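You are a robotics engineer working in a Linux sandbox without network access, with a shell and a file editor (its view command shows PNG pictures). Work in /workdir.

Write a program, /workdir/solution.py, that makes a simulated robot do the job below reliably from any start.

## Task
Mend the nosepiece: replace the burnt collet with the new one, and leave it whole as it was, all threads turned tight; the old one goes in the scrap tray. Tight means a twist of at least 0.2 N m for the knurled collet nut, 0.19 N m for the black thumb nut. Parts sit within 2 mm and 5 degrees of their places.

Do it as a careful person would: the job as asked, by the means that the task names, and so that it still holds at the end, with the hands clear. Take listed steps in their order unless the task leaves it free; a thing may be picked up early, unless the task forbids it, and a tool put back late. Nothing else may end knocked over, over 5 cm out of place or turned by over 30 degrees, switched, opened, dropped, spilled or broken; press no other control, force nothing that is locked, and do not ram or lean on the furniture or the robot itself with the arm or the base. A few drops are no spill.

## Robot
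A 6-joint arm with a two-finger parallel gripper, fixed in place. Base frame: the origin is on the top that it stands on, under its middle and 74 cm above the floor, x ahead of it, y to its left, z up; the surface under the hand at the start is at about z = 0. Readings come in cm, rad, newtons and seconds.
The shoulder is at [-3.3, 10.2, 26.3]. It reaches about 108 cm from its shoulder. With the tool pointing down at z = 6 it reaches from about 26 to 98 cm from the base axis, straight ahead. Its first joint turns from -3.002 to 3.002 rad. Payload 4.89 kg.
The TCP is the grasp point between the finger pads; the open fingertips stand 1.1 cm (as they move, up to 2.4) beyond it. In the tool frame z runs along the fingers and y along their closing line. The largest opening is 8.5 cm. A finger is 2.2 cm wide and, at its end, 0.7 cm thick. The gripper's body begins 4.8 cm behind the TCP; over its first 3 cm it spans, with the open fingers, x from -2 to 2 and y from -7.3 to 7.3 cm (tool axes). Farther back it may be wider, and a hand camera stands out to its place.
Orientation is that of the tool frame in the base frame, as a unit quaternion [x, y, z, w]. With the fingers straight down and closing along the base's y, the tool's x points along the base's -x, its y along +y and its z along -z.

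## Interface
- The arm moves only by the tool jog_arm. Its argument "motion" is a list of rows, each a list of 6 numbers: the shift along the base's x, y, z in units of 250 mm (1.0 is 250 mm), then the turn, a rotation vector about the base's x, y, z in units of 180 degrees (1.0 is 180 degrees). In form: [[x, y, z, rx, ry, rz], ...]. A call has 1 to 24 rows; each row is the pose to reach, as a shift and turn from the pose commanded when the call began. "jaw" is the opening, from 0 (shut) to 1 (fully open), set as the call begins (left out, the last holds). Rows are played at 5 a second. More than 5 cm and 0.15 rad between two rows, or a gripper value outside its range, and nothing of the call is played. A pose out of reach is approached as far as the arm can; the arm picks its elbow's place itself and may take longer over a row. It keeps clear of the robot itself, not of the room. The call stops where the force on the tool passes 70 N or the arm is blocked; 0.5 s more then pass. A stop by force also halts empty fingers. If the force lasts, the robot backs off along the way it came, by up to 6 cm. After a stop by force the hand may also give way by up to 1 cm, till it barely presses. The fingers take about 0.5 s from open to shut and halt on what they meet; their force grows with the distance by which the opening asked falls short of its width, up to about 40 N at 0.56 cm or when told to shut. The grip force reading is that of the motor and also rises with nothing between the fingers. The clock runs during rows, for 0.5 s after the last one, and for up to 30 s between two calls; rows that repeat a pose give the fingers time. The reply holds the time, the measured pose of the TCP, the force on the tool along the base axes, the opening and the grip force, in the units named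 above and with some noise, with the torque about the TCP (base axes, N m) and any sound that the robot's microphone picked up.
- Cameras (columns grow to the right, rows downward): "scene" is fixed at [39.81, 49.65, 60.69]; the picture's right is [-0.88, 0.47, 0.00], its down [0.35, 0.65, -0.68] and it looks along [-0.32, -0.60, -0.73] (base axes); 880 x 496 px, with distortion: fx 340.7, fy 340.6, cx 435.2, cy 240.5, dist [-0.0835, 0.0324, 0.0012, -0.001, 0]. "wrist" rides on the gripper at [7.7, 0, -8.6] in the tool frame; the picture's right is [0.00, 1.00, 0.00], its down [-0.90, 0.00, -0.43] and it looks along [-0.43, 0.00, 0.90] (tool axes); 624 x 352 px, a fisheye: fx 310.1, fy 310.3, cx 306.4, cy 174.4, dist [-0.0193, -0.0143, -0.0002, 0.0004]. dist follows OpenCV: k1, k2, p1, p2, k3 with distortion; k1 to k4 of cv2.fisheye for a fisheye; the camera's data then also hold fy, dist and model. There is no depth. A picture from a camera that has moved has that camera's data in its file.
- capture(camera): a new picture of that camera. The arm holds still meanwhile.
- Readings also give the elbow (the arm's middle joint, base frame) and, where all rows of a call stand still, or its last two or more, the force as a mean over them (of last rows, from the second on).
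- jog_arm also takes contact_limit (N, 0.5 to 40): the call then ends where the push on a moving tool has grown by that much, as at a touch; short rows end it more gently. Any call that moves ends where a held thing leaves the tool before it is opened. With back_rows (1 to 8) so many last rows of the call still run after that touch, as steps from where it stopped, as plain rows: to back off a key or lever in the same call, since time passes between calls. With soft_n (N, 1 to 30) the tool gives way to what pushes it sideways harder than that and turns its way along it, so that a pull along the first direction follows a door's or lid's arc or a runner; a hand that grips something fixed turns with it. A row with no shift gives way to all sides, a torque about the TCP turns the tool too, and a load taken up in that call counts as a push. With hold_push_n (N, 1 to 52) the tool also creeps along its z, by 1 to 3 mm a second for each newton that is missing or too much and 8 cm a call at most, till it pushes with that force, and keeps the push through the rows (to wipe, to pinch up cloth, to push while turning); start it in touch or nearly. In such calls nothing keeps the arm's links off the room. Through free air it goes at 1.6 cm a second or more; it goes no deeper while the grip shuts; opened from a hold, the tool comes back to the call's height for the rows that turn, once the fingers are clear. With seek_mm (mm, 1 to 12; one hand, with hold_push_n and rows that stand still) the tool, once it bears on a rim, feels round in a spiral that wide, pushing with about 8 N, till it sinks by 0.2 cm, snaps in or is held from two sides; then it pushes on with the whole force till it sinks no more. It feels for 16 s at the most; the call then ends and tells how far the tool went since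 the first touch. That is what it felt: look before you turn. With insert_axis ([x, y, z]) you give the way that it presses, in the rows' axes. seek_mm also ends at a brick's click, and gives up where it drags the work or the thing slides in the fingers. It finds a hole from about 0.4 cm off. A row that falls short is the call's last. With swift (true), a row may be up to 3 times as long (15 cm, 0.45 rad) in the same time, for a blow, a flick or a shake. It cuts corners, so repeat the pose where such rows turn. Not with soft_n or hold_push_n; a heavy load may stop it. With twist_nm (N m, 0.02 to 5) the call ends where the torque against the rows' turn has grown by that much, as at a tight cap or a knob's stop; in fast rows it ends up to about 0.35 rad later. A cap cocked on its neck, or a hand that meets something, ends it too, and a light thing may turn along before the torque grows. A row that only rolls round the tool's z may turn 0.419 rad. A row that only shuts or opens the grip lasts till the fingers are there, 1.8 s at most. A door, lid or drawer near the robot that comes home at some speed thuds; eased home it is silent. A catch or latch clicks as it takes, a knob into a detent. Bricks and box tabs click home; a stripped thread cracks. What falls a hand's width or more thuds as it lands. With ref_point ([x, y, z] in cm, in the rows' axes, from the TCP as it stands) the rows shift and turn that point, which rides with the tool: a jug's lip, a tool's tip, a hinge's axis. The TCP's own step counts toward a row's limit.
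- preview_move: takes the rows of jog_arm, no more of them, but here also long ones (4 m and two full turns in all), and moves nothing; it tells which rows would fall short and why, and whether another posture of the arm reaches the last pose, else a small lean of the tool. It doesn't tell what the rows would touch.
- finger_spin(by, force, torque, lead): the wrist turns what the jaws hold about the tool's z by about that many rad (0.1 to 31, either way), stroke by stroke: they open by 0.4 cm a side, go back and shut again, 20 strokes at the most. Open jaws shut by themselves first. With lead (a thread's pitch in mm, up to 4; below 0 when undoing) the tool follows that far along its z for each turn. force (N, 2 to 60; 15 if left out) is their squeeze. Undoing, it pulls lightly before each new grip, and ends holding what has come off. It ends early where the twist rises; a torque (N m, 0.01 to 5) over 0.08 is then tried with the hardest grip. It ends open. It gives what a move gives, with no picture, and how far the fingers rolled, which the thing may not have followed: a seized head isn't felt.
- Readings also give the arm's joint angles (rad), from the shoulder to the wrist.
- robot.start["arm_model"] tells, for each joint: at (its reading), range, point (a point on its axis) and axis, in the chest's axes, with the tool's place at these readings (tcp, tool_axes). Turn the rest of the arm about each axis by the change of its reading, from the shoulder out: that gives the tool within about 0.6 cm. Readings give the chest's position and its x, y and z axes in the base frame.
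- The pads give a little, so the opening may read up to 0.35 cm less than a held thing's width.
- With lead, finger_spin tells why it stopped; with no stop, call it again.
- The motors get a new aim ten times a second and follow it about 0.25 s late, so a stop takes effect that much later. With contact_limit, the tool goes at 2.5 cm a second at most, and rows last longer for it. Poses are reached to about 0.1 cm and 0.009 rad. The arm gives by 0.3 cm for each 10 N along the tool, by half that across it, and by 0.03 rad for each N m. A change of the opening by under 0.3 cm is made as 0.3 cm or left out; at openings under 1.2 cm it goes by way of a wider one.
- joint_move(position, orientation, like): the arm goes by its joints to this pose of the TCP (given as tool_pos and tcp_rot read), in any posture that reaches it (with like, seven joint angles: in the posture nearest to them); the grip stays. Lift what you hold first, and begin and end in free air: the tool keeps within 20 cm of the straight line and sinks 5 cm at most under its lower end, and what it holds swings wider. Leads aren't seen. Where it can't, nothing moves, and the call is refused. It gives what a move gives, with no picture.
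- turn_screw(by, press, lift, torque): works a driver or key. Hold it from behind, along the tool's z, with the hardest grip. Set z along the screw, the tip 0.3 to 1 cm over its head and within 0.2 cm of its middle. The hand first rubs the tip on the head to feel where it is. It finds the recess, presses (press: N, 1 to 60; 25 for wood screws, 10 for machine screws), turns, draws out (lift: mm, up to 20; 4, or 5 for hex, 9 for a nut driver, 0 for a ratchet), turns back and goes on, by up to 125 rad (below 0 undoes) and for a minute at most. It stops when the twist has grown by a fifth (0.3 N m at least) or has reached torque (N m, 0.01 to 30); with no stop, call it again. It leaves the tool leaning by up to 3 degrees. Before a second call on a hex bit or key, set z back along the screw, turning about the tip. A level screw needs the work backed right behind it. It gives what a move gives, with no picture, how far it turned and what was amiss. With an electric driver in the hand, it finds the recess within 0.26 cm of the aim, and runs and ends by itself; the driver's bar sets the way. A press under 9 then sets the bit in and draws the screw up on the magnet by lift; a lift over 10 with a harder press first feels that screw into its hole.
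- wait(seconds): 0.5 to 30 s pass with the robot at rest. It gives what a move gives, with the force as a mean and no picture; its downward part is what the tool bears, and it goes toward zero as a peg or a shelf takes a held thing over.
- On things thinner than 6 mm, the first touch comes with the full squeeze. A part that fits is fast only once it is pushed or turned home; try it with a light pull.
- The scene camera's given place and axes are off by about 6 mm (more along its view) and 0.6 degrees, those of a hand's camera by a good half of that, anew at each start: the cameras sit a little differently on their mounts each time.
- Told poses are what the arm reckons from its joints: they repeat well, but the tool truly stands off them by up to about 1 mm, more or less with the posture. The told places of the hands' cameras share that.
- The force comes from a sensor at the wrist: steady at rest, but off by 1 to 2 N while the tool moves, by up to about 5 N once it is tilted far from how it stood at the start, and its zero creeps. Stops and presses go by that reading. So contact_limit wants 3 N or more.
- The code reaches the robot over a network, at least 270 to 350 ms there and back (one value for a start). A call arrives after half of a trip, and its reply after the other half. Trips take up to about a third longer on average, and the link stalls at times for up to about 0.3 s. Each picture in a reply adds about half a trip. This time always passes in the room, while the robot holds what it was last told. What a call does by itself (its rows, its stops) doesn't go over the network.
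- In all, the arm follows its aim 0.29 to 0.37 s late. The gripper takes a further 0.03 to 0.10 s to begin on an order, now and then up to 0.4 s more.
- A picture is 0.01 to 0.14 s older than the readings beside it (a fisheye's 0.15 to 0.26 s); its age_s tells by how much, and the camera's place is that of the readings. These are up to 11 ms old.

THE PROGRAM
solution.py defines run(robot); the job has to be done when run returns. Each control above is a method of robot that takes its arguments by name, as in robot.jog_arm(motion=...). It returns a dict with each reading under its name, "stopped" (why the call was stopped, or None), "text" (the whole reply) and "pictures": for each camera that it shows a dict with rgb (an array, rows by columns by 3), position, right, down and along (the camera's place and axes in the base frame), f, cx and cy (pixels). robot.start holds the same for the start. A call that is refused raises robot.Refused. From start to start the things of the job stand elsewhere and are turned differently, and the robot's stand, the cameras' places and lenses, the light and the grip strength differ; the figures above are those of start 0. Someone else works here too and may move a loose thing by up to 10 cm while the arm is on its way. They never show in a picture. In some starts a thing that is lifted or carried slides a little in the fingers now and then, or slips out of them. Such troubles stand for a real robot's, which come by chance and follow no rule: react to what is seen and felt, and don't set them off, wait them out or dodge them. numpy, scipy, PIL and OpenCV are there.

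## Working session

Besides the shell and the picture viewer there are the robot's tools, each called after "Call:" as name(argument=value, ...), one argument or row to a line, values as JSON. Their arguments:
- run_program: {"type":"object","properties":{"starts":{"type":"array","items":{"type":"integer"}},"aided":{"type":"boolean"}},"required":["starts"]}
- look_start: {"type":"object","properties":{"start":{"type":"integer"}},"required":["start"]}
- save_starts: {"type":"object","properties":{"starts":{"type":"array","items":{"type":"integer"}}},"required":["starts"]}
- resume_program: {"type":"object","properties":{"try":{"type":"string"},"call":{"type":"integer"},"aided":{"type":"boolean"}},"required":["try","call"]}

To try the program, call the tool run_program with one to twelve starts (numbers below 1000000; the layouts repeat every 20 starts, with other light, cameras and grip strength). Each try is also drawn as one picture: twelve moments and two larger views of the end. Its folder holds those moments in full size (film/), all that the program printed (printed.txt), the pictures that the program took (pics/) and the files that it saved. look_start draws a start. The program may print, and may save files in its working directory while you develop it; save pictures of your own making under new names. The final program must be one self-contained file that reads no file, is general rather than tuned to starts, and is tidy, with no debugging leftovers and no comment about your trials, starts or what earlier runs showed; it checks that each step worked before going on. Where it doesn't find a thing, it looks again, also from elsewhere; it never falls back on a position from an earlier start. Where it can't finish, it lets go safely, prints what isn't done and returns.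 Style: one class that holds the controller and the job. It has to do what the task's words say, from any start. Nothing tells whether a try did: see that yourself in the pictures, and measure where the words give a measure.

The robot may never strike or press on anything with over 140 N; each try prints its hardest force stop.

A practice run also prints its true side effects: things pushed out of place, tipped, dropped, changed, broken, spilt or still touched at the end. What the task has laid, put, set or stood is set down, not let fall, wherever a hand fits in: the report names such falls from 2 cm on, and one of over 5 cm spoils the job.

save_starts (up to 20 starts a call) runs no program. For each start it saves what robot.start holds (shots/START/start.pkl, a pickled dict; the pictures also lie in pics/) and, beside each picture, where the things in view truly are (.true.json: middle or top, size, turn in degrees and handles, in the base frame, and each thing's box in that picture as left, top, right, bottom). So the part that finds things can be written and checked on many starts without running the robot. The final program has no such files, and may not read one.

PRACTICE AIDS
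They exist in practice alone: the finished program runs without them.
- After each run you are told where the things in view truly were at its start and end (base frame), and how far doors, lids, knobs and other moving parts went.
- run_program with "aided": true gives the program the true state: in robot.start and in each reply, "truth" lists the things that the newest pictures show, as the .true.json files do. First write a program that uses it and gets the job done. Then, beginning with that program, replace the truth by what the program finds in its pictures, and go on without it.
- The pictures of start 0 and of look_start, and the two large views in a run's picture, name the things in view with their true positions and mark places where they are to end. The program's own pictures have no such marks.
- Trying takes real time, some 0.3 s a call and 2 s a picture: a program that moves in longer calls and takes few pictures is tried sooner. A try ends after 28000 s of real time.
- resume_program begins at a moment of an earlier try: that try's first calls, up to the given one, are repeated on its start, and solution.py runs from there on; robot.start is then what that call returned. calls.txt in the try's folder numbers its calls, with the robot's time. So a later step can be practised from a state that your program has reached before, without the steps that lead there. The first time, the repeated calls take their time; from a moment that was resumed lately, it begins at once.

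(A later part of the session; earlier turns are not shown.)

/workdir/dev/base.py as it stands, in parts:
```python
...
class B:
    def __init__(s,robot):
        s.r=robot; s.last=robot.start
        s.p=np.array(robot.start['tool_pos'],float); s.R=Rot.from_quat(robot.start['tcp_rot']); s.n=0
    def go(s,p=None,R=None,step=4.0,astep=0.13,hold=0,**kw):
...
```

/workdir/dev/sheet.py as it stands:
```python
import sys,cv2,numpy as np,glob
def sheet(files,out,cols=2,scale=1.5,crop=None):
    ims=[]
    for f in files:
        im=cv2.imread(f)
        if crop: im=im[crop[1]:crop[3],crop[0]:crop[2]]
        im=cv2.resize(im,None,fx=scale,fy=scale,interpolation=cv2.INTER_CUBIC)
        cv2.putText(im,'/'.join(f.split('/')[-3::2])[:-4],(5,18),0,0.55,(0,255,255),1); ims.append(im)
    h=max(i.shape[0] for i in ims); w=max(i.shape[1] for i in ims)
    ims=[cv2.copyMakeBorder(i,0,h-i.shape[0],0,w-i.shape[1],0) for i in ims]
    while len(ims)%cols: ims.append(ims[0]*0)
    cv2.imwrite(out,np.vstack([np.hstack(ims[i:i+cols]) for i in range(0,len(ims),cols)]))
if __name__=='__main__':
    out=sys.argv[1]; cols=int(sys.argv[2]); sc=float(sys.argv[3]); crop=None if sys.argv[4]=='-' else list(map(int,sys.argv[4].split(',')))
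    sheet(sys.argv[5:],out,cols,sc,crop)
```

```bash
cd /workdir; ls runs; cat runs/006*/printed.txt | cut -c1-300 | sed 's/contact_force/F/; s/wrist_torque/T/; s/gripper_width/w/; s/tool_pos/p/'
```

```text
002_start1
003_start0
004_start0
005_start0
006_start0
##  clock: 294.7 | p: [79.81, 9.91, 10.69] | tcp_rot: [-0.001, 1.0, 0.0, 0.001] | F: [0.2, 0.3, 0.1] | mean force: [0.35, 0.27, 0.02] | T: [-0.08, 0.03, 0.01] | w: 3.83 | grip_force: 0.1
## back clock: 297.1 | p: [79.8, 9.9, 10.68] | tcp_rot: [0.981, 0.193, -0.003, 0.0] | F: [0.3, 0.1, 0.2] | T: [-0.02, 0.04, 0.01] | w: 3.56 | grip_force: 0.0
## shut clock: 298.5 | p: [79.76, 9.96, 10.69] | tcp_rot: [0.981, 0.195, -0.003, -0.001] | F: [-1.0, 2.4, 0.9] | mean force: [-0.48, 1.59, 1.02] | T: [0.02, 0.06, -0.01] | w: 2.56 | grip_force: 39.6
##   creep clock: 300.2 | p: [79.76, 9.96, 10.69] | tcp_rot: [0.978, 0.21, -0.003, 0.0] | F: [-2.0, 1.9, 1.5] | mean force: [-2.22, 2.08, 1.25] | T: [0.09, 0.27, -0.06] | w: 2.56 | grip_force: 40.2
##   creep clock: 302.0 | p: [79.76, 9.95, 10.69] | tcp_rot: [0.975, 0.224, -0.003, 0.0] | F: [-0.2, 0.4, 0.5] | mean force: [-1.23, 1.02, 0.75] | T: [0.02, 0.03, -0.06] | w: 2.56 | grip_force: 40.3
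##   creep clock: 303.8 | p: [79.76, 9.95, 10.69] | tcp_rot: [0.971, 0.239, -0.002, 0.0] | F: [-0.3, 0.5, 0.2] | mean force: [0.25, 0.26, -0.04] | T: [-0.08, -0.02, -0.04] | w: 2.56 | grip_force: 40.2
##   creep clock: 305.6 | p: [79.76, 9.95, 10.69] | tcp_rot: [0.968, 0.251, -0.002, 0.0] | F: [0.9, -0.1, 0.6] | mean force: [0.55, -0.15, 0.39] | T: [-0.01, 0.09, -0.04] | w: 2.56 | grip_force: 39.4
##   creep clock: 307.4 | p: [79.76, 9.94, 10.69] | tcp_rot: [0.963, 0.269, -0.002, 0.001] | F: [0.4, -0.7, 0.8] | mean force: [0.21, -0.22, 0.52] | T: [0.07, 0.02, -0.04] | w: 2.56 | grip_force: 40.1
##   creep clock: 309.1 | p: [79.76, 9.94, 10.69] | tcp_rot: [0.96, 0.281, -0.002, 0.0] | F: [0.4, 0.0, 0.3] | mean force: [0.2, -0.08, 0.34] | T: [-0.03, 0.04, -0.02] | w: 2.56 | grip_force: 40.0
##   creep clock: 310.9 | p: [79.77, 9.94, 10.69] | tcp_rot: [0.954, 0.298, -0.002, 0.001] | F: [0.5, -0.1, 0.4] | mean force: [0.31, 0.12, 0.51] | T: [0.02, 0.02, -0.04] | w: 2.56 | grip_force: 39.9
##   creep clock: 312.7 | p: [79.77, 9.93, 10.69] | tcp_rot: [0.951, 0.311, -0.002, 0.001] | F: [0.5, 0.2, 0.3] | mean force: [0.23, 0.07, 0.39] | T: [-0.06, 0.03, 0.0] | w: 2.56 | grip_force: 40.0
## turn clock: 316.3 | p: [79.77, 10.08, 10.81] | tcp_rot: [0.971, -0.24, -0.004, -0.001] | F: [-1.1, 3.2, 0.5] | T: [-0.11, 0.02, -0.04] | w: 2.56 | grip_force: 39.6
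## pull clock: 318.1 | p: [79.77, 10.08, 10.81] | tcp_rot: [0.971, -0.239, -0.004, -0.001] | F: [1.5, 2.8, -5.4] | mean force: [1.6, 2.95, -5.39] | T: [-0.04, -0.02, -0.04] | w: 2.56 | grip_force: 40.0
     T knurled collet nut [75.0, 10.0, 5.1] -180.0 0 [4.2, 6.0]
     T black thumb nut [79.8, 10.0, 8.7] 131.0 0 [7.6, 9.8]
     T black thumb nut [61.9, 25.0, 1.1] -178.0 0 [0.0, 2.2]
## open clock: 321.1 | p: [79.77, 9.99, 10.77] | tcp_rot: [0.971, -0.24, -0.001, -0.001] | F: [0.5, 0.0, 0.1] | mean force: [0.11, 0.63, 0.3] | T: [-0.01, 0.09, -0.02] | w: 3.64 | grip_force: 0.0
## back clock: 324.9 | p: [79.77, 9.97, 10.75] | tcp_rot: [0.981, 0.193, -0.001, 0.0] | F: [0.2, 0.0, 0.3] | T: [-0.01, 0.04, -0.03] | w: 3.64 | grip_force: 0.0
## shut clock: 326.3 | p: [79.77, 10.01, 10.77] | tcp_rot: [0.981, 0.194, -0.001, -0.001] | F: [0.1, 1.3, 0.5] | mean force: [0.01, 0.83, 0.63] | T: [0.05, 0.05, 0.01] | w: 2.52 | grip_force: 39.6
## turn clock: 330.1 | p: [79.8, 10.04, 10.87] | tcp_rot: [0.972, -0.237, -0.002, -0.001] | F: [-0.1, 3.4, 1.1] | T: [-0.03, 0.11, -0.03] | w: 2.52 | grip_force: 39.8
## pull clock: 331.9 | p: [79.8, 10.03, 10.87] | tcp_rot: [0.972, -0.236, -0.003, -0.003] | F: [2.4, 3.3, -5.2] | mean force: [2.32, 3.26, -5.1] | T: [0.08, 0.02, -0.01] | w: 2.52 | grip_force: 40.0
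     T knurled collet nut [75.0, 10.0, 5.1] -180.0 0 [4.2, 6.0]
     T black thumb nut [79.8, 10.0, 8.8] 80.0 0 [7.7, 9.9]
     T black thumb nut [61.9, 25.0, 1.1] -178.0 0 [0.0, 2.2]
## open clock: 334.9 | p: [79.84, 9.95, 10.85] | tcp_rot: [0.971, -0.239, 0.0, 0.002] | F: [0.3, 0.2, -0.4] | mean force: [0.36, 0.62, -0.01] | T: [-0.02, 0.05, -0.02] | w: 3.6 | grip_force: 0.1
## back clock: 338.7 | p: [79.79, 9.98, 10.85] | tcp_rot: [0.981, 0.194, -0.001, 0.0] | F: [0.8, -0.3, -0.4] | T: [0.05, 0.11, -0.02] | w: 3.6 | grip_force: 0.1
## shut clock: 340.0 | p: [79.78, 9.98, 10.89] | tcp_rot: [0.981, 0.195, -0.001, 0.0] | F: [0.1, 1.4, 0.3] | mean force: [0.23, 0.81, 0.42] | T: [-0.01, 0.06, 0.0] | w: 2.59 | grip_force: 39.9
## turn clock: 343.8 | p: [79.79, 10.05, 11.0] | tcp_rot: [0.97, -0.241, -0.002, -0.002] | F: [0.4, 4.8, 1.4] | T: [-0.09, 0.06, -0.03] | w: 2.59 | grip_force: 40.0
## pull clock: 345.6 | p: [79.79, 10.05, 11.0] | tcp_rot: [0.97, -0.241, -0.002, -0.002] | F: [2.0, 3.3, -5.2] | mean force: [2.14, 3.19, -5.01] | T: [-0.05, 0.01, -0.01] | w: 2.59 | grip_force: 39.8
     T knurled collet nut [75.0, 10.0, 5.1] -180.0 0 [4.2, 6.0]
     T black thumb nut [79.8, 10.0, 8.9] 29.0 0 [7.8, 10.0]
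     T black thumb nut [61.9, 25.0, 1.1] -178.0 0 [0.0, 2.2]
## open clock: 348.7 | p: [79.83, 9.91, 10.98] | tcp_rot: [0.971, -0.24, -0.003, -0.002] | F: [0.4, 0.2, 0.1] | mean force: [0.29, 0.73, 0.29] | T: [-0.03, 0.08, -0.03] | w: 3.64 | grip_force: 0.0
## back clock: 352.5 | p: [79.83, 9.89, 10.98] | tcp_rot: [0.981, 0.194, -0.003, 0.0] | F: [0.9, -0.2, 0.1] | T: [0.02, 0.12, -0.02] | w: 3.64 | grip_force: 0.1
## shut clock: 353.9 | p: [79.8, 9.96, 10.99] | tcp_rot: [0.981, 0.196, -0.003, -0.002] | F: [-0.6, 2.3, 0.4] | mean force: [-0.27, 1.53, 0.18] | T: [0.05, 0.12, 0.0] | w: 2.56 | grip_force: 40.2
## turn clock: 357.7 | p: [79.8, 10.07, 11.11] | tcp_rot: [0.97, -0.242, -0.002, -0.002] | F: [-0.3, 3.1, 0.5] | T: [0.11, 0.04, -0.03] | w: 2.56 | grip_force: 39.8
## pull clock: 359.5 | p: [79.8, 10.07, 11.11] | tcp_rot: [0.97, -0.241, -0.002, -0.002] | F: [2.0, 3.7, -5.7] | mean force: [1.87, 3.37, -5.42] | T: [0.02, 0.02, -0.03] | w: 2.56 | grip_force: 40.0
     T knurled collet nut [75.0, 10.0, 5.1] -180.0 0 [4.2, 6.0]
     T black thumb nut [79.8, 10.0, 9.0] -21.0 0 [7.9, 10.1]
     T black thumb nut [61.9, 25.0, 1.1] -178.0 0 [0.0, 2.2]
## open clock: 362.5 | p: [79.75, 9.97, 11.09] | tcp_rot: [0.97, -0.243, -0.003, 0.001] | F: [0.7, 0.6, 0.3] | mean force: [0.28, 0.81, 0.22] | T: [-0.09, 0.1, -0.01] | w: 3.64 | grip_force: 0.0
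## back clock: 366.3 | p: [79.8, 9.94, 11.08] | tcp_rot: [0.981, 0.193, -0.001, -0.002] | F: [0.5, 0.1, 0.0] | T: [-0.03, 0.07, 0.0] | w: 3.64 | grip_force: 0.1
## shut clock: 367.7 | p: [79.78, 10.0, 11.11] | tcp_rot: [0.981, 0.194, 0.0, -0.003] | F: [-0.3, 2.5, 0.2] | mean force: [-0.17, 1.72, 0.23] | T: [0.03, 0.05, 0.0] | w: 2.52 | grip_force: 40.1
## turn clock: 371.5 | p: [79.8, 10.06, 11.21] | tcp_rot: [0.971, -0.239, -0.001, -0.002] | F: [0.3, 5.0, 0.2] | T: [0.01, 0.05, -0.05] | w: 2.52 | grip_force: 39.7
## pull clock: 373.2 | p: [79.8, 10.06, 11.21] | tcp_rot: [0.971, -0.239, -0.002, -0.002] | F: [1.7, 3.8, -5.6] | mean force: [1.63, 3.85, -5.45] | T: [0.0, 0.04, 0.0] | w: 2.52 | grip_force: 39.7
     T knurled collet nut [75.0, 10.0, 5.1] -180.0 0 [4.2, 6.0]
     T black thumb nut [79.8, 10.0, 9.1] -72.0 0 [8.0, 10.2]
     T black thumb nut [61.9, 25.0, 1.1] -178.0 0 [0.0, 2.2]
## open clock: 376.7 | p: [79.8, 10.06, 11.2] | tcp_rot: [0.971, -0.237, -0.002, -0.001] | F: [0.4, -0.4, 0.1] | mean force: [0.39, 0.09, -0.08] | T: [0.05, 0.09, -0.02] | w: 3.6 | grip_force: 0.1
## back clock: 380.5 | p: [79.78, 9.94, 11.21] | tcp_rot: [0.982, 0.19, 0.0, -0.001] | F: [0.1, -0.2, 0.3] | T: [-0.01, 0.04, -0.02] | w: 3.6 | grip_force: 0.0
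## shut clock: 381.9 | p: [79.77, 9.99, 11.23] | tcp_rot: [0.981, 0.192, 0.0, -0.002] | F: [-0.7, 2.2, 0.8] | mean force: [-0.26, 1.35, 0.83] | T: [0.04, 0.0, -0.02] | w: 2.56 | grip_force: 39.5
## turn clock: 385.7 | p: [79.82, 10.07, 11.34] | tcp_rot: [0.971, -0.24, -0.002, -0.001] | F: [-1.0, 6.0, 0.5] | T: [0.13, -0.11, -0.04] | w: 2.56 | grip_force: 39.5
## pull clock: 387.5 | p: [79.82, 10.07, 11.34] | tcp_rot: [0.971, -0.239, -0.002, -0.001] | F: [0.7, 4.2, -5.8] | mean force: [0.47, 4.52, -5.59] | T: [0.19, -0.11, -0.01] | w: 2.56 | grip_force: 39.8
     T knurled collet nut [75.0, 10.0, 5.1] -180.0 0 [4.2, 6.0]
     T black thumb nut [79.8, 10.0, 9.2] -122.0 0 [8.1, 10.3]
     T black thumb nut [61.9, 25.0, 1.1] -178.0 0 [0.0, 2.2]
## open clock: 390.9 | p: [79.82, 10.07, 11.33] | tcp_rot: [0.972, -0.237, -0.002, -0.001] | F: [0.1, -0.2, 0.0] | mean force: [-0.07, 0.34, 0.02] | T: [0.0, 0.0, -0.02] | w: 3.64 | grip_force: 0.1
## back clock: 394.7 | p: [79.8, 9.93, 11.28] | tcp_rot: [0.982, 0.19, -0.003, 0.0] | F: [0.7, 0.1, -0.1] | T: [-0.03, 0.08, -0.01] | w: 3.64 | grip_force: 0.0
## shut clock: 396.1 | p: [79.78, 9.98, 11.32] | tcp_rot: [0.981, 0.192, -0.003, 0.0] | F: [-0.1, 2.8, 0.2] | mean force: [0.21, 1.79, 0.1] | T: [0.0, 0.14, 0.01] | w: 2.56 | grip_force: 40.2
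## turn clock: 399.9 | p: [79.79, 10.01, 11.4] | tcp_rot: [0.971, -0.241, -0.002, -0.002] | F: [-0.8, 2.9, 0.3] | T: [0.0, 0.01, 0.0] | w: 2.56 | grip_force: 39.7
## pull clock: 401.7 | p: [79.81, 9.9, 11.72] | tcp_rot: [0.971, -0.241, -0.003, 0.002] | F: [0.7, 0.0, -0.2] | mean force: [0.43, 0.3, -0.34] | T: [-0.01, 0.13, -0.01] | w: 2.56 | grip_force: 39.7
     T knurled collet nut [75.0, 10.0, 5.1] -180.0 0 [4.2, 6.0]
     T black thumb nut [79.8, 9.8, 9.6] -172.0 0 [8.5, 10.8]
     T black thumb nut [61.9, 25.0, 1.1] -178.0 0 [0.0, 2.2]
     T black thumb nut [67.0, 25.8, 10.9] -172.0 0 [9.8, 12.0]
     T black thumb nut [61.9, 25.0, 1.1] -178.0 0 [0.0, 2.2]
stopped stopped in row 9: the force on the tool changed by as much as was asked; the commanded pose now lies on the row's line, as far along as the tool got
## down clock: 410.3 | p: [67.02, 25.95, 3.18] | tcp_rot: [0.971, -0.241, -0.003, 0.001] | F: [0.7, -0.4, 1.0] | T: [0.04, 0.09, 0.01] | w: 2.56 | grip_force: 40.3 | stopped in row 9: the force on the tool changed by as much as was asked; the commanded pose 
     T black thumb nut [67.0, 25.8, 1.1] -172.0 0 [0.0, 2.2]
     T black thumb nut [61.9, 25.0, 1.1] -178.0 0 [0.0, 2.2]
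```

```bash
cd /workdir; cat > dev/base.py <<'EOF'
import numpy as np, json, pickle
from scipy.spatial.transform import Rotation as Rot
def down(yaw_deg):
    return Rot.from_euler('z',yaw_deg,degrees=True)*Rot.from_quat([0,1,0,0])
class B:
    def __init__(s,robot):
        s.r=robot; s.last=robot.start
        s.p=np.array(robot.start['tool_pos'],float); s.R=Rot.from_quat(robot.start['tcp_rot']); s.n=0
    def go(s,p=None,R=None,step=4.0,astep=0.13,hold=0,**kw):
        p=s.p if p is None else np.array(p,float); R=s.R if R is None else R
        d=p-s.p; rv=(R*s.R.inv()).as_rotvec()
        n=max(1,int(np.ceil(max(np.linalg.norm(d)/step,np.linalg.norm(rv)/astep))))
        done=0
        while done<n:
            k=min(24-hold,n-done)
            rows=[list(d*(i+1)/n/25)+list(rv*(i+1)/n/np.pi) for i in range(k)]
            if done+k==n: rows+= [rows[-1]]*hold
            s.last=s.r.jog_arm(motion=rows,**kw); done+=k
            if s.last['stopped']:
                m=np.array(s.last['tool_pos'])
                f=np.clip((m-s.p)@d/max(d@d,1e-9),0,1)
                s.p=s.p+f*d; s.R=Rot.from_rotvec(rv*f)*s.R
                return s.last
        s.p=p; s.R=R
        return s.last
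    def sync(s):
        s.p=np.array(s.last['tool_pos'],float); s.R=Rot.from_quat(s.last['tcp_rot'])
    def cam(s,target,dist,az,el,**kw):
        tilt=64.3-el
        R=Rot.from_euler('z',az,degrees=True)*Rot.from_euler('y',-tilt,degrees=True)*Rot.from_quat([0,1,0,0])
        al=R.apply([-0.433,0,0.901]); c=np.array(target)-al*dist
        return s.go(c-R.apply([7.7,0,-8.6]),R,**kw)
    def snap(s,cam='wrist'):
        r=s.r.capture(camera=cam); s.n+=1
        return r
    def brief(s,tag='',r=None):
        r=r or s.last
        Rm=Rot.from_quat(r['tcp_rot']); z=Rm.apply([0,0,1]); x=Rm.apply([-1,0,0])
        f=r.get('mean force',r['contact_force'])
        extra=[l for l in r['text'].split('\n') if not l.startswith(('joint','elbow','chest','clock','tool_pos','tcp_rot','contact_f','mean f','wrist_t','gripper_w','grip_f'))]
        print('%-9s t%.0f p%s c%s yaw%.1f tilt(%.1f,%.1f) F%s T%s w%.2f %s'%(tag,r['clock'],r['tool_pos'],np.round(s.p,2).tolist(),np.degrees(np.arctan2(x[1],x[0])),np.degrees(z[0]),np.degrees(z[1]),np.round(f,1).tolist(),r['wrist_torque'],r['gripper_width'],' '.join(extra)[:150]))
    def truth(s,*names):
        r=s.snap()
        print('     T',' ; '.join('%s %s y%s t%s z%s'%(t['name'][:9],t.get('centre'),t.get('yaw'),t.get('tilt'),t.get('foot_top_z')) for t in r.get('truth',[]) if any(n in t['name'] for n in names)))
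    def jaw(s,w,hold=1):
        s.last=s.r.jog_arm(motion=[[0]*6]*hold,jaw=float(np.clip(w/8.5,0,1))); return s.last
    def spin(s,**kw):
        s.last=s.r.finger_spin(**kw); s.sync(); s.brief('spin '+str(kw)); return s.last
    def q6(s): return s.last['joint angles'][6]
    def roll(s,ang,dz=0.0,step=0.41,hold=0,**kw):
        n=max(1,int(np.ceil(abs(ang)/step)))
        rows=[[0,0,dz*(i+1)/n/25,0,0,ang*(i+1)/n/np.pi] for i in range(n)]
        rows+=[rows[-1]]*hold
        q0=s.q6()
        s.last=s.r.jog_arm(motion=rows,**kw)
        f=1.0
        if s.last['stopped']: f=np.clip((q0-s.q6())/ang,0,1)
        s.p=s.p+[0,0,dz*f]; s.R=Rot.from_euler('z',ang*f)*s.R
        return s.last
    def face(s,yaw):
        q=s.last['joint angles']; want=(q[0]-np.radians(yaw)+np.pi)%(2*np.pi)-np.pi
        s.roll(s.q6()-want); s.go(R=down(yaw))
    def undo(s,w,lead=0.125,lim=2.7,name='nut',first=True):
        for k in range(12):
            s.roll(s.q6()-lim,jaw=(w+1.0)/8.5)
            if s.last['stopped']: s.brief('back')
            s.jaw(0,1); s.brief('shut')
            if k==0 and first:
                for i in range(6):
                    s.roll(0.01,hold=3); s.brief('  creep')
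            a=s.q6()+lim
            s.roll(a,dz=a/6.283*lead)
            if s.last['stopped']: s.brief('turn')
            s.go(s.p+[0,0,0.3],hold=3); s.brief('pull')
            s.truth(name)
            if s.last['mean force'][2]>-2.5: return
            s.go(s.p-[0,0,0.3])
            s.jaw(w+1.0,1)
    def put(s,x,y,z0,w,name):
        s.go([x,y,z0]); s.go([x,y,z0-2],step=0.2,contact_limit=4); s.brief('down'); s.jaw(w); s.go(s.p+[0,0,12]); s.truth(name)
EOF
cat dev/base.py > solution.py; cat >> solution.py <<'EOF'
def run(robot):
    b=B(robot)
    b.p[:2]=[67,25.91]
    b.face(0); b.go([75,10,17],jaw=5/8.5); b.snap(); b.go([75,10,9.1],hold=2); b.brief('at foot'); b.snap()
    b.jaw(0); b.brief('shut'); b.go([75,10,10.1],step=0.3); b.brief('up'); b.go([75,10,14]); b.brief('up'); b.truth('foot')
    b.go([62,32,14]); b.put(62,32,4,5,'foot')
    b.go([70,10,18]); b.cam([75,10,5],18,0,64); b.snap(); b.cam([75,10,5],18,-90,64); b.snap(); b.cam([75,10,5],18,-90,35); b.snap()
    b.go([75,10,15],down(0),jaw=4/8.5); b.go([75,10,7.2],hold=2); b.brief('at nut'); b.snap()
    b.undo(3.0,0.15,name='knurl')
    b.go(b.p+[0,0,5],step=0.5); b.brief('up'); b.truth('knurl','burnt'); b.face(0)
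    b.go([57,24,14]); b.put(57,24,4,4.5,'knurl')
    b.go([70,10,18]); b.cam([75,10,5],18,0,64); b.snap(); b.cam([75,10,5],18,-90,64); b.snap(); b.cam([75,10,5],18,-90,35); b.snap()
    b.go([75,10,15],down(0),jaw=3/8.5); b.go([75,10,8.2],hold=2); b.brief('at collet'); b.snap()
    b.jaw(0); b.brief('shut')
    for i in range(6):
        b.go(b.p+[0,0,0.3],hold=2); b.brief('pull')
    b.go([75,10,14]); b.truth('burnt')
    b.go([51.2,-3.4,14]); b.put(51.2,-3.4,6,3,'burnt')
    b.go([70,10,18]); b.cam([75,10,5],18,0,64); b.snap(); b.cam([75,10,5],18,-90,64); b.snap(); b.cam([75,10,5],18,-90,35); b.snap(); b.cam([75,10,5],17,-90,88); b.snap()
    b.go([70,10,18],down(0))
EOF
```

```text
(no output)
```

Call:
resume_program(
  try="runs/006_start0",
  call=128,
  aided=true,
)

```text
start 0: the program ran to its end; ended at 589 s after 103 calls; force stops 0; side effects: none; picture: runs/007_start0/film.png
truly, at the start (base frame, cm): new collet middle [73.3, 19.8, 2.0], turned 127.0 degrees; aluminium foot middle [75.0, 10.0, 7.6], turned -180.0 degrees; knurled collet nut middle [75.0, 10.0, 5.1], turned -180.0 degrees; black thumb nut middle [79.8, 10.0, 8.6], turned -180.0 degrees; black thumb nut middle [70.2, 10.0, 8.6], turned -180.0 degrees; gun scrap top [51.2, -3.4, 0.4], turned -152.0 degrees
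truly, at the end (base frame, cm): new collet middle [73.3, 19.8, 2.0], turned 127.0 degrees; aluminium foot middle [62.0, 32.0, 1.0], turned -180.0 degrees; knurled collet nut middle [56.9, 24.0, 0.9], turned -176.0 degrees; black thumb nut middle [67.0, 25.8, 1.1], turned -172.0 degrees; black thumb nut middle [61.9, 25.0, 1.1], turned -178.0 degrees; burnt collet middle [51.2, -3.4, 2.4], turned -180.0 degrees; gun scrap top [51.2, -3.4, 0.4], turned -152.0 degrees; white collet holder middle [55.0, 12.0, 1.1], turned 180.0 degrees; scrap tray middle [51.2, -3.4, 1.5], turned -152.0 degrees; leaflet middle [93.1, -22.4, 13.3], turned -172.0 degrees
6] yaw-157.3 tilt(0.2,0.2) F[0.8, -0.9, 0.4] T[-0.06, 0.04, -0.04] w3.01 
pull      t502 p[75.02, 10.04, 7.62] c[75.0, 10.0, 7.89] yaw151.6 tilt(0.1,0.1) F[1.9, -0.1, -7.4] T[-0.03, -0.04, 0.03] w2.95 
     T knurled c [75.0, 10.0, 5.5] y26.0 t0 z[4.6, 6.4]
shut      t510 p[75.03, 9.99, 7.6] c[75.0, 10.0, 7.59] yaw-157.4 tilt(0.2,0.2) F[0.9, -0.6, 0.4] T[-0.06, 0.09, -0.01] w3.01 
pull      t516 p[75.02, 10.06, 8.06] c[75.0, 10.0, 8.01] yaw151.6 tilt(0.2,-0.1) F[0.5, 0.0, -0.9] T[0.01, 0.11, -0.01] w3.01 
     T knurled c [75.0, 10.0, 6.0] y-25.0 t0 z[5.0, 6.9]
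up        t519 p[74.97, 10.04, 13.05] c[75.0, 10.0, 13.01] yaw151.6 tilt(0.2,-0.1) F[0.6, -0.6, -0.8] T[0.06, 0.1, -0.01] w3.01 
     T knurled c [74.9, 10.0, 11.0] y-25.0 t0 z[10.1, 11.9] ; burnt col [75.0, 10.0, 5.6] y-180.0 t0 z[3.6, 7.6]
down      t530 p[57.01, 24.03, 2.97] c[57.0, 24.0, 2.97] yaw0.3 tilt(0.0,0.0) F[0.3, -0.3, 0.1] T[0.0, 0.04, 0.01] w3.01 stopped in row 8: the force on the tool changed by as much as was asked; the commanded pose now lies on the row's line, as far along as the tool got
     T knurled c [56.9, 24.0, 0.9] y-176.0 t0 z[0.0, 1.8]
at collet t549 p[75.01, 9.98, 8.2] c[75.0, 10.0, 8.2] yaw0.0 tilt(0.0,0.0) F[0.4, 0.2, -0.1] T[-0.05, 0.05, 0.0] w3.01 
shut      t551 p[75.0, 9.99, 8.2] c[75.0, 10.0, 8.2] yaw0.0 tilt(0.0,0.0) F[0.2, 0.8, 0.2] T[-0.06, 0.07, 0.01] w1.21 
pull      t552 p[75.02, 10.01, 8.49] c[75.0, 10.0, 8.5] yaw0.0 tilt(0.0,0.0) F[0.5, 0.8, -0.5] T[-0.03, 0.06, 0.0] w1.21 
pull      t554 p[75.0, 10.01, 8.77] c[75.0, 10.0, 8.8] yaw0.0 tilt(0.0,0.0) F[0.5, 0.2, -0.9] T[-0.09, 0.04, 0.0] w1.21 
pull      t556 p[74.99, 10.01, 9.06] c[75.0, 10.0, 9.1] yaw0.0 tilt(0.0,0.0) F[0.4, 0.4, -0.4] T[-0.04, 0.08, 0.0] w1.21 
pull      t557 p[75.0, 10.01, 9.44] c[75.0, 10.0, 9.4] yaw0.0 tilt(0.0,0.0) F[0.6, 0.3, -0.5] T[-0.04, 0.11, -0.01] w1.21 
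pull      t559 p[75.02, 10.0, 9.7] c[75.0, 10.0, 9.7] yaw0.0 tilt(0.0,0.0) F[0.5, -0.1, -0.4] T[0.01, 0.09, -0.01] w1.21 
pull      t560 p[75.01, 10.0, 10.0] c[75.0, 10.0, 10.0] yaw0.0 tilt(0.0,0.0) F[0.3, 0.1, -0.7] T[-0.03, 0.06, -0.01] w1.21 
     T burnt col [75.0, 10.0, 11.4] y-180.0 t0 z[9.4, 13.4]
down      t568 p[51.22, -3.35, 4.95] c[51.2, -3.4, 4.95] yaw0.0 tilt(0.1,-0.1) F[0.8, 0.0, 0.4] T[-0.02, 0.06, 0.0] w1.21 stopped in row 7: the force on the tool changed by as much as was asked; the commanded pose now lies on the row's line, as far along as the tool got
     T burnt col [51.2, -3.4, 2.4] y-180.0 t0 z[0.4, 4.4]
```

```bash
cd /workdir; head -26 runs/007*/printed.txt | cut -c1-170; ls runs/007*/pics/*wrist.png | xargs -n1 basename | tr '\n' ' '; F=($(ls runs/007*/pics/*wrist.png)); python3 dev/sheet.py viz/a.png 3 2.2 160,40,460,300 ${F[@]:2:7} ${F[@]: -11:4} ${F[@]: -4:4}
```

```text
at foot   t422 p[74.97, 10.01, 9.07] c[75.0, 10.0, 9.1] yaw0.1 tilt(-0.2,-0.2) F[0.9, 0.0, -0.4] T[-0.03, 0.08, 0.0] w5.04 
shut      t424 p[74.94, 10.01, 9.1] c[75.0, 10.0, 9.1] yaw0.1 tilt(-0.2,-0.2) F[0.0, 0.1, 0.8] T[0.01, -0.02, 0.0] w3.40 
up        t426 p[74.96, 10.0, 10.12] c[75.0, 10.0, 10.1] yaw0.1 tilt(-0.2,-0.2) F[0.5, -0.1, -1.9] T[0.0, 0.08, -0.02] w3.40 
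up        t427 p[74.96, 9.98, 14.04] c[75.0, 10.0, 14.0] yaw0.1 tilt(-0.2,-0.2) F[0.5, -0.2, -0.9] T[0.02, 0.09, -0.02] w3.40 
     T aluminium [75.0, 10.0, 12.5] y-180.0 t0 z[11.5, 13.4]
down      t434 p[61.98, 32.04, 2.49] c[62.0, 32.0, 2.49] yaw0.1 tilt(-0.2,-0.2) F[0.3, -0.2, 1.0] T[0.04, 0.0, 0.01] w3.40 stopped in row 10: the force on the tool change
     T aluminium [62.0, 32.0, 1.0] y-180.0 t0 z[0.0, 1.9]
at nut    t454 p[74.99, 10.03, 7.22] c[75.0, 10.0, 7.2] yaw0.1 tilt(-0.3,-0.1) F[0.8, 0.0, -0.3] T[-0.01, 0.05, 0.0] w4.03 
shut      t458 p[75.0, 9.99, 7.21] c[75.0, 10.0, 7.2] yaw-157.5 tilt(0.2,0.0) F[0.6, -1.4, 0.3] T[0.01, 0.0, -0.02] w2.95 
  creep   t460 p[75.01, 9.99, 7.21] c[75.0, 10.0, 7.2] yaw-157.0 tilt(0.2,0.0) F[0.4, -0.6, 0.3] T[0.01, 0.02, -0.06] w2.95 
  creep   t462 p[75.01, 9.99, 7.21] c[75.0, 10.0, 7.2] yaw-156.5 tilt(0.2,0.0) F[0.2, 0.2, 0.5] T[-0.17, -0.07, -0.05] w2.95 
  creep   t463 p[75.01, 9.99, 7.21] c[75.0, 10.0, 7.2] yaw-155.9 tilt(0.2,0.0) F[0.2, 0.2, 0.5] T[-0.03, 0.07, 0.01] w2.95 
  creep   t465 p[75.01, 9.99, 7.21] c[75.0, 10.0, 7.2] yaw-155.4 tilt(0.2,0.0) F[0.6, 0.4, 0.4] T[-0.04, 0.05, -0.1] w2.95 
  creep   t467 p[75.01, 9.99, 7.21] c[75.0, 10.0, 7.2] yaw-154.7 tilt(0.2,0.1) F[0.6, 0.5, 0.2] T[-0.09, 0.12, -0.06] w2.95 
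  creep   t469 p[75.01, 9.98, 7.21] c[75.0, 10.0, 7.2] yaw-154.2 tilt(0.2,0.1) F[0.5, 0.4, 0.2] T[-0.21, 0.1, -0.04] w2.95 
pull      t474 p[75.01, 10.04, 7.34] c[75.0, 10.0, 7.63] yaw152.0 tilt(0.1,0.1) F[2.6, 0.0, -7.0] T[-0.12, 0.15, -0.03] w2.95 
     T knurled c [75.0, 10.0, 5.2] y130.0 t0 z[4.3, 6.1]
shut      t482 p[74.98, 9.97, 7.39] c[75.0, 10.0, 7.33] yaw-157.4 tilt(-0.1,0.1) F[0.4, -0.5, 0.5] T[-0.05, 0.06, 0.02] w2.92 
pull      t488 p[74.98, 10.08, 7.54] c[75.0, 10.0, 7.76] yaw151.6 tilt(0.2,0.2) F[1.9, 0.2, -4.8] T[-0.06, 0.0, 0.02] w2.92 
     T knurled c [75.0, 10.0, 5.4] y78.0 t0 z[4.5, 6.3]
shut      t496 p[75.02, 9.99, 7.47] c[75.0, 10.0, 7.46] yaw-157.3 tilt(0.2,0.2) F[0.8, -0.9, 0.4] T[-0.06, 0.04, -0.04] w3.01 
pull      t502 p[75.02, 10.04, 7.62] c[75.0, 10.0, 7.89] yaw151.6 tilt(0.1,0.1) F[1.9, -0.1, -7.4] T[-0.03, -0.04, 0.03] w2.95 
     T knurled c [75.0, 10.0, 5.5] y26.0 t0 z[4.6, 6.4]
shut      t510 p[75.03, 9.99, 7.6] c[75.0, 10.0, 7.59] yaw-157.4 tilt(0.2,0.2) F[0.9, -0.6, 0.4] T[-0.06, 0.09, -0.01] w3.01 
pull      t516 p[75.02, 10.06, 8.06] c[75.0, 10.0, 8.01] yaw151.6 tilt(0.2,-0.1) F[0.5, 0.0, -0.9] T[0.01, 0.11, -0.01] w3.01 
     T knurled c [75.0, 10.0, 6.0] y-25.0 t0 z[5.0, 6.9]
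156_wrist.png 161_wrist.png 163_wrist.png 167_wrist.png 173_wrist.png 177_wrist.png 179_wrist.png 181_wrist.png 184_wrist.png 196_wrist.png 204_wrist.png 211_wrist.png 219_wrist.png 221_wrist.png 229_wrist.png 232_wrist.png 234_wrist.png 237_wrist.png 240_wrist.png 249_wrist.png 255_wrist.png 259_wrist.png 261_wrist.png 263_wrist.png 265_wrist.png 
```

View /workdir/viz/a.png

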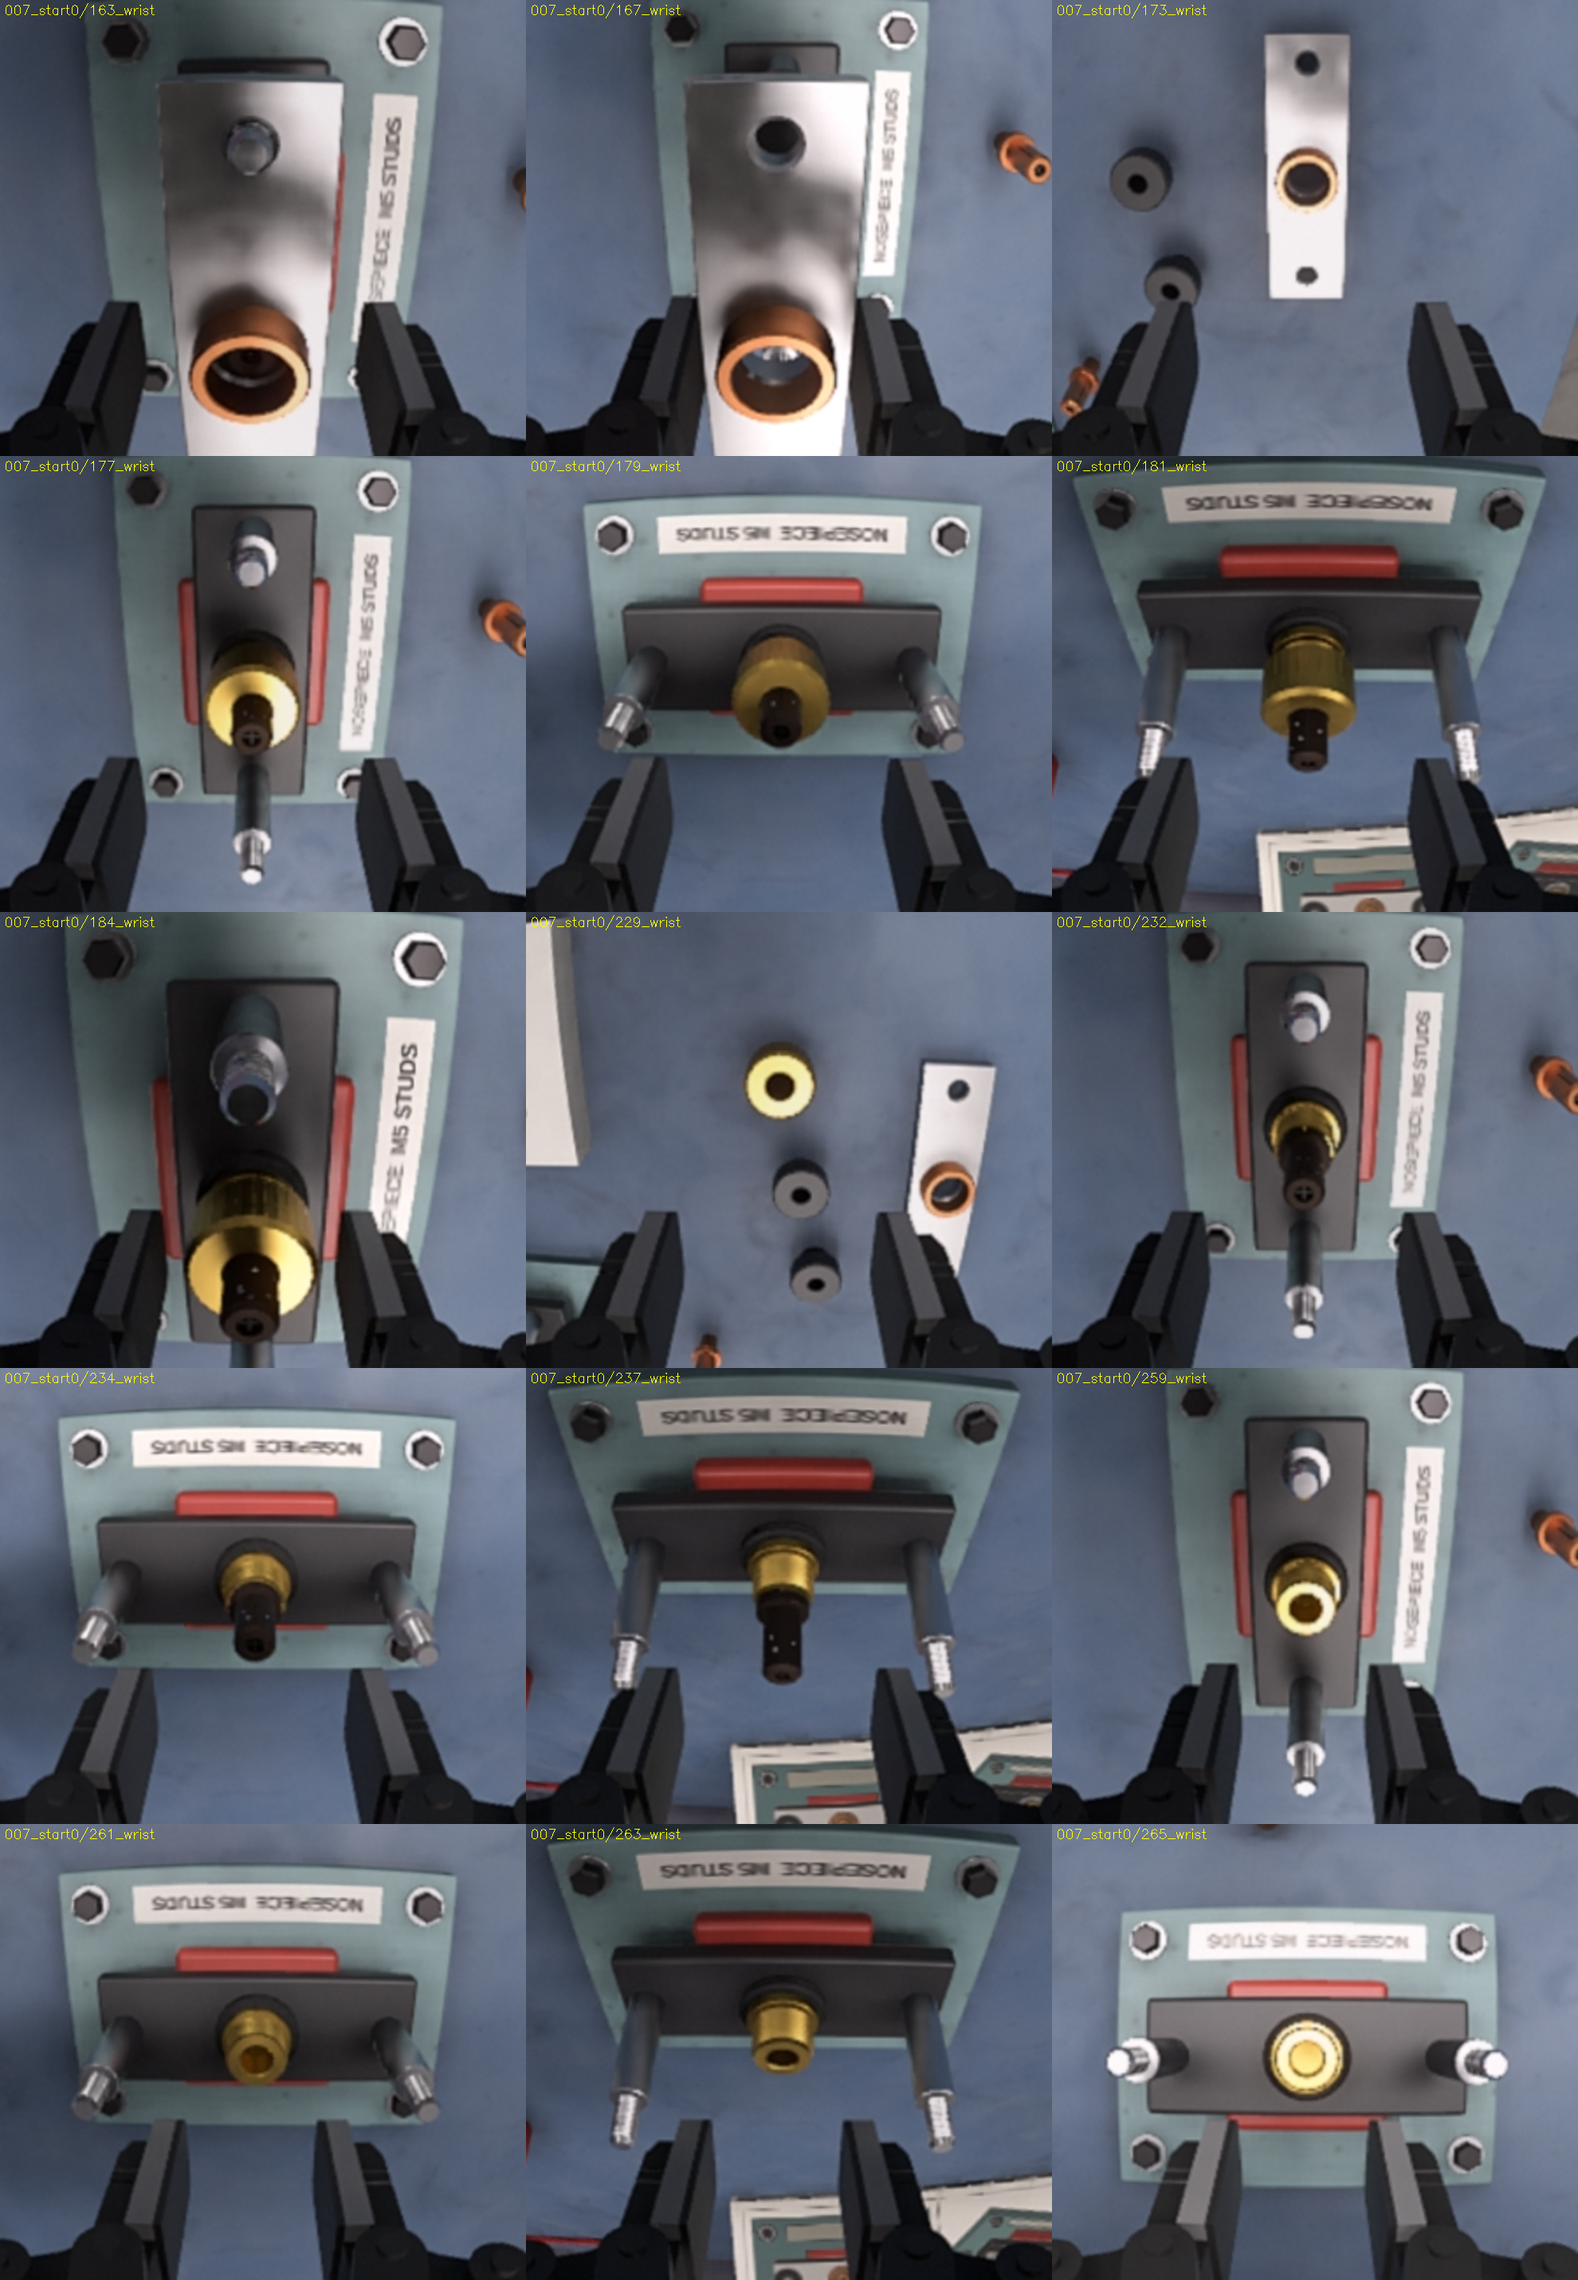

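```bash
cd /workdir; cat dev/base.py > solution.py; cat >> solution.py <<'EOF'
def probe(b,x,y,z0,z1,offs,lim=5):
    for dx,dy in offs:
        b.go([x+dx,y+dy,z0],step=0.5,hold=1)
        b.go([x+dx,y+dy,z1],step=0.15,contact_limit=lim); b.brief('o%.2f,%.2f'%(dx,dy))
        b.go([x+dx,y+dy,z0],step=0.5)
def run(robot):
    b=B(robot); b.p=np.array([70,10,18.]); b.R=down(0)
    b.go([73.3,19.8,12],jaw=3/8.5); b.snap(); b.go([73.3,19.8,4.65],hold=2); b.snap(); b.jaw(0); b.brief('shut'); b.go([73.3,19.8,13]); b.truth('new')
    b.go([75,10,13]); b.go([75,10,10.3]); b.snap()
    probe(b,75,10,10.3,8.0,[(0,0),(0.05,0),(0.1,0),(0.15,0),(0.22,0),(0,0.1),(0,0.2),(0,0)]); b.truth('new')
    b.go([75,10,8.0],step=0.15,contact_limit=8); b.brief('in'); b.jaw(3); b.go([75,10,14]); b.truth('new')
    b.go([56.9,24,14],jaw=4.5/8.5); b.go([56.9,24,3.0],hold=2); b.jaw(0); b.brief('shut'); b.go([56.9,24,13]); b.truth('knurl')
    b.go([75,10,13]); b.go([75,10,11]); b.snap()
    probe(b,75,10,11,7.2,[(0,0),(0.1,0),(0.2,0),(0,0.1),(0,0.2),(0,0)]); b.truth('knurl','new')
EOF
```

```text
(no output)
```

Call:
resume_program(
  try="runs/007_start0",
  call=231,
  aided=true,
)

```text
start 0: the program ran to its end; ended at 723 s after 66 calls; force stops 0; side effects: gun nut is still touched; picture: runs/008_start0/film.png
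truly, at the start (base frame, cm): new collet middle [73.3, 19.8, 2.0], turned 127.0 degrees; aluminium foot middle [75.0, 10.0, 7.6], turned -180.0 degrees; knurled collet nut middle [75.0, 10.0, 5.1], turned -180.0 degrees; black thumb nut middle [79.8, 10.0, 8.6], turned -180.0 degrees; black thumb nut middle [70.2, 10.0, 8.6], turned -180.0 degrees; gun scrap top [51.2, -3.4, 0.4], turned -152.0 degrees
truly, at the end (base frame, cm): new collet middle [75.0, 10.0, 5.6], turned 126.0 degrees; aluminium foot middle [62.0, 32.0, 1.0], turned -180.0 degrees; knurled collet nut middle [75.0, 10.0, 8.8], turned -175.0 degrees; black thumb nut middle [67.0, 25.8, 1.1], turned -172.0 degrees; black thumb nut middle [61.9, 25.0, 1.1], turned -178.0 degrees; burnt collet middle [51.2, -3.4, 2.4], turned -180.0 degrees; gun scrap top [51.2, -3.4, 0.4], turned -152.0 degrees; white collet holder middle [55.0, 12.0, 1.1], turned 180.0 degrees; scrap tray middle [51.2, -3.4, 1.5], turned -152.0 degrees; leaflet middle [93.1, -22.4, 13.3], turned -172.0 degrees
09, 0.01, -0.01] w1.21 stopped in row 16: the force on the tool changed by as much as was asked; the commanded pose now lies on the row's line, as far along as the tool got
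     T new colle [75.0, 10.0, 7.6] y128.0 t0 z[5.6, 9.6]
in        t655 p[75.04, 10.03, 8.28] c[75.0, 10.0, 8.28] yaw-0.1 tilt(-0.2,0.1) F[0.0, 0.4, 0.4] T[-0.08, 0.0, 0.0] w1.21 stopped in row 16: the force on the tool changed by as much as was asked; the commanded pose now lies on the row's line, as far along as the tool got
     T new colle [75.0, 10.0, 5.6] y128.0 t0 z[3.6, 7.6]
shut      t664 p[56.9, 23.98, 3.02] c[56.9, 24.0, 3.0] yaw-0.1 tilt(-0.2,0.1) F[0.1, 0.4, 0.3] T[-0.1, 0.02, -0.01] w3.01 
     T knurled c [56.8, 23.9, 10.9] y-176.0 t0 z[10.0, 11.8]
o0.00,0.00 t677 p[75.04, 10.02, 7.7] c[75.0, 10.0, 7.7] yaw0.0 tilt(-0.2,0.1) F[0.1, 0.4, 0.5] T[-0.1, 0.04, 0.03] w3.01 stopped in row 24: the force on the tool changed by as much as was asked; the commanded pose now lies on the row's line, as far along as the tool got
o0.10,0.00 t687 p[75.02, 10.03, 7.74] c[75.1, 10.0, 7.74] yaw0.0 tilt(-0.2,0.1) F[-0.4, 0.3, 1.2] T[-0.02, 0.05, 0.0] w3.01 stopped in row 24: the force on the tool changed by as much as was asked; the commanded pose now lies on the row's line, as far along as the tool got
o0.20,0.00 t694 p[75.17, 10.02, 9.4] c[75.2, 10.0, 9.4] yaw0.0 tilt(-0.2,0.1) F[-0.1, -0.1, 0.4] T[-0.04, 0.08, 0.01] w3.01 stopped in row 14: the force on the tool changed by as much as was asked; the commanded pose now lies on the row's line, as far along as the tool got
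o0.00,0.10 t703 p[75.04, 10.02, 7.76] c[75.0, 10.1, 7.76] yaw-0.1 tilt(-0.2,0.0) F[-0.1, -0.1, 0.4] T[-0.18, 0.01, 0.01] w2.95 stopped in row 24: the force on the tool changed by as much as was asked; the commanded pose now lies on the row's line, as far along as the tool got
o0.00,0.20 t711 p[75.0, 10.15, 9.33] c[75.0, 10.2, 9.33] yaw-0.1 tilt(-0.2,0.1) F[0.2, 0.2, -0.7] T[-0.09, 0.06, -0.03] w2.95 stopped in row 15: the force on the tool changed by as much as was asked; the commanded pose now lies on the row's line, as far along as the tool got
o0.00,0.00 t720 p[75.01, 10.01, 7.79] c[75.0, 10.0, 7.79] yaw0.0 tilt(-0.2,0.1) F[0.2, 0.4, 0.8] T[-0.11, 0.06, -0.01] w2.95 stopped in row 24: the force on the tool changed by as much as was asked; the commanded pose now lies on the row's line, as far along as the tool got
     T new colle [75.0, 10.0, 5.6] y126.0 t0 z[3.6, 7.6] ; knurled c [75.0, 10.0, 8.8] y-175.0 t0 z[7.9, 9.7]
```

```bash
cd /workdir; head -11 runs/008*/printed.txt | cut -c1-150; cat runs/008*/calls.txt | tail -5
```

```text
shut      t595 p[73.34, 19.8, 4.67] c[73.3, 19.8, 4.65] yaw0.0 tilt(-0.2,0.1) F[0.3, 0.4, 0.2] T[-0.06, 0.03, -0.02] w1.21 
     T new colle [73.3, 19.8, 10.4] y128.0 t0 z[8.3, 12.4]
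o0.00,0.00 t606 p[75.01, 10.04, 8.31] c[75.0, 10.0, 8.31] yaw0.0 tilt(-0.2,0.1) F[0.7, 1.1, 0.5] T[-0.15, 0.08, 0.0] w1.21 stopped in row 16: the forc
o0.05,0.00 t614 p[75.08, 10.01, 8.29] c[75.05, 10.0, 8.29] yaw0.0 tilt(-0.2,0.1) F[0.3, 0.6, 0.7] T[-0.09, 0.04, 0.02] w1.21 stopped in row 16: the fo
o0.10,0.00 t619 p[75.06, 10.0, 9.49] c[75.1, 10.0, 9.49] yaw0.0 tilt(-0.2,0.1) F[0.1, 0.1, -1.1] T[0.02, 0.12, 0.01] w1.21 stopped in row 8: the force
o0.15,0.00 t625 p[75.07, 9.99, 9.52] c[75.15, 10.0, 9.52] yaw0.0 tilt(-0.3,0.1) F[-0.1, 0.3, -0.2] T[-0.01, 0.18, 0.02] w1.21 stopped in row 9: the fo
o0.22,0.00 t630 p[75.25, 10.02, 9.66] c[75.22, 10.0, 9.66] yaw0.0 tilt(-0.2,0.1) F[0.7, 0.2, 0.6] T[-0.03, 0.09, 0.01] w1.21 stopped in row 8: the for
o0.00,0.10 t635 p[75.03, 10.05, 9.5] c[75.0, 10.1, 9.5] yaw0.0 tilt(-0.2,0.0) F[0.8, -0.5, -0.9] T[-0.08, 0.09, -0.03] w1.21 stopped in row 9: the for
o0.00,0.20 t641 p[75.01, 10.2, 9.68] c[75.0, 10.2, 9.68] yaw0.0 tilt(-0.2,0.1) F[0.8, -0.1, 1.0] T[0.0, 0.11, 0.0] w1.21 stopped in row 8: the force o
o0.00,0.00 t648 p[75.03, 10.02, 8.29] c[75.0, 10.0, 8.29] yaw0.0 tilt(-0.2,0.1) F[0.0, 0.4, 0.5] T[-0.09, 0.01, -0.01] w1.21 stopped in row 16: the fo
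     T new colle [75.0, 10.0, 7.6] y128.0 t0 z[5.6, 9.6]
293 712.6 s jog_arm
294 713.9 s jog_arm
295 719.6 s jog_arm
296 722.0 s jog_arm
297 722.3 s capture
```

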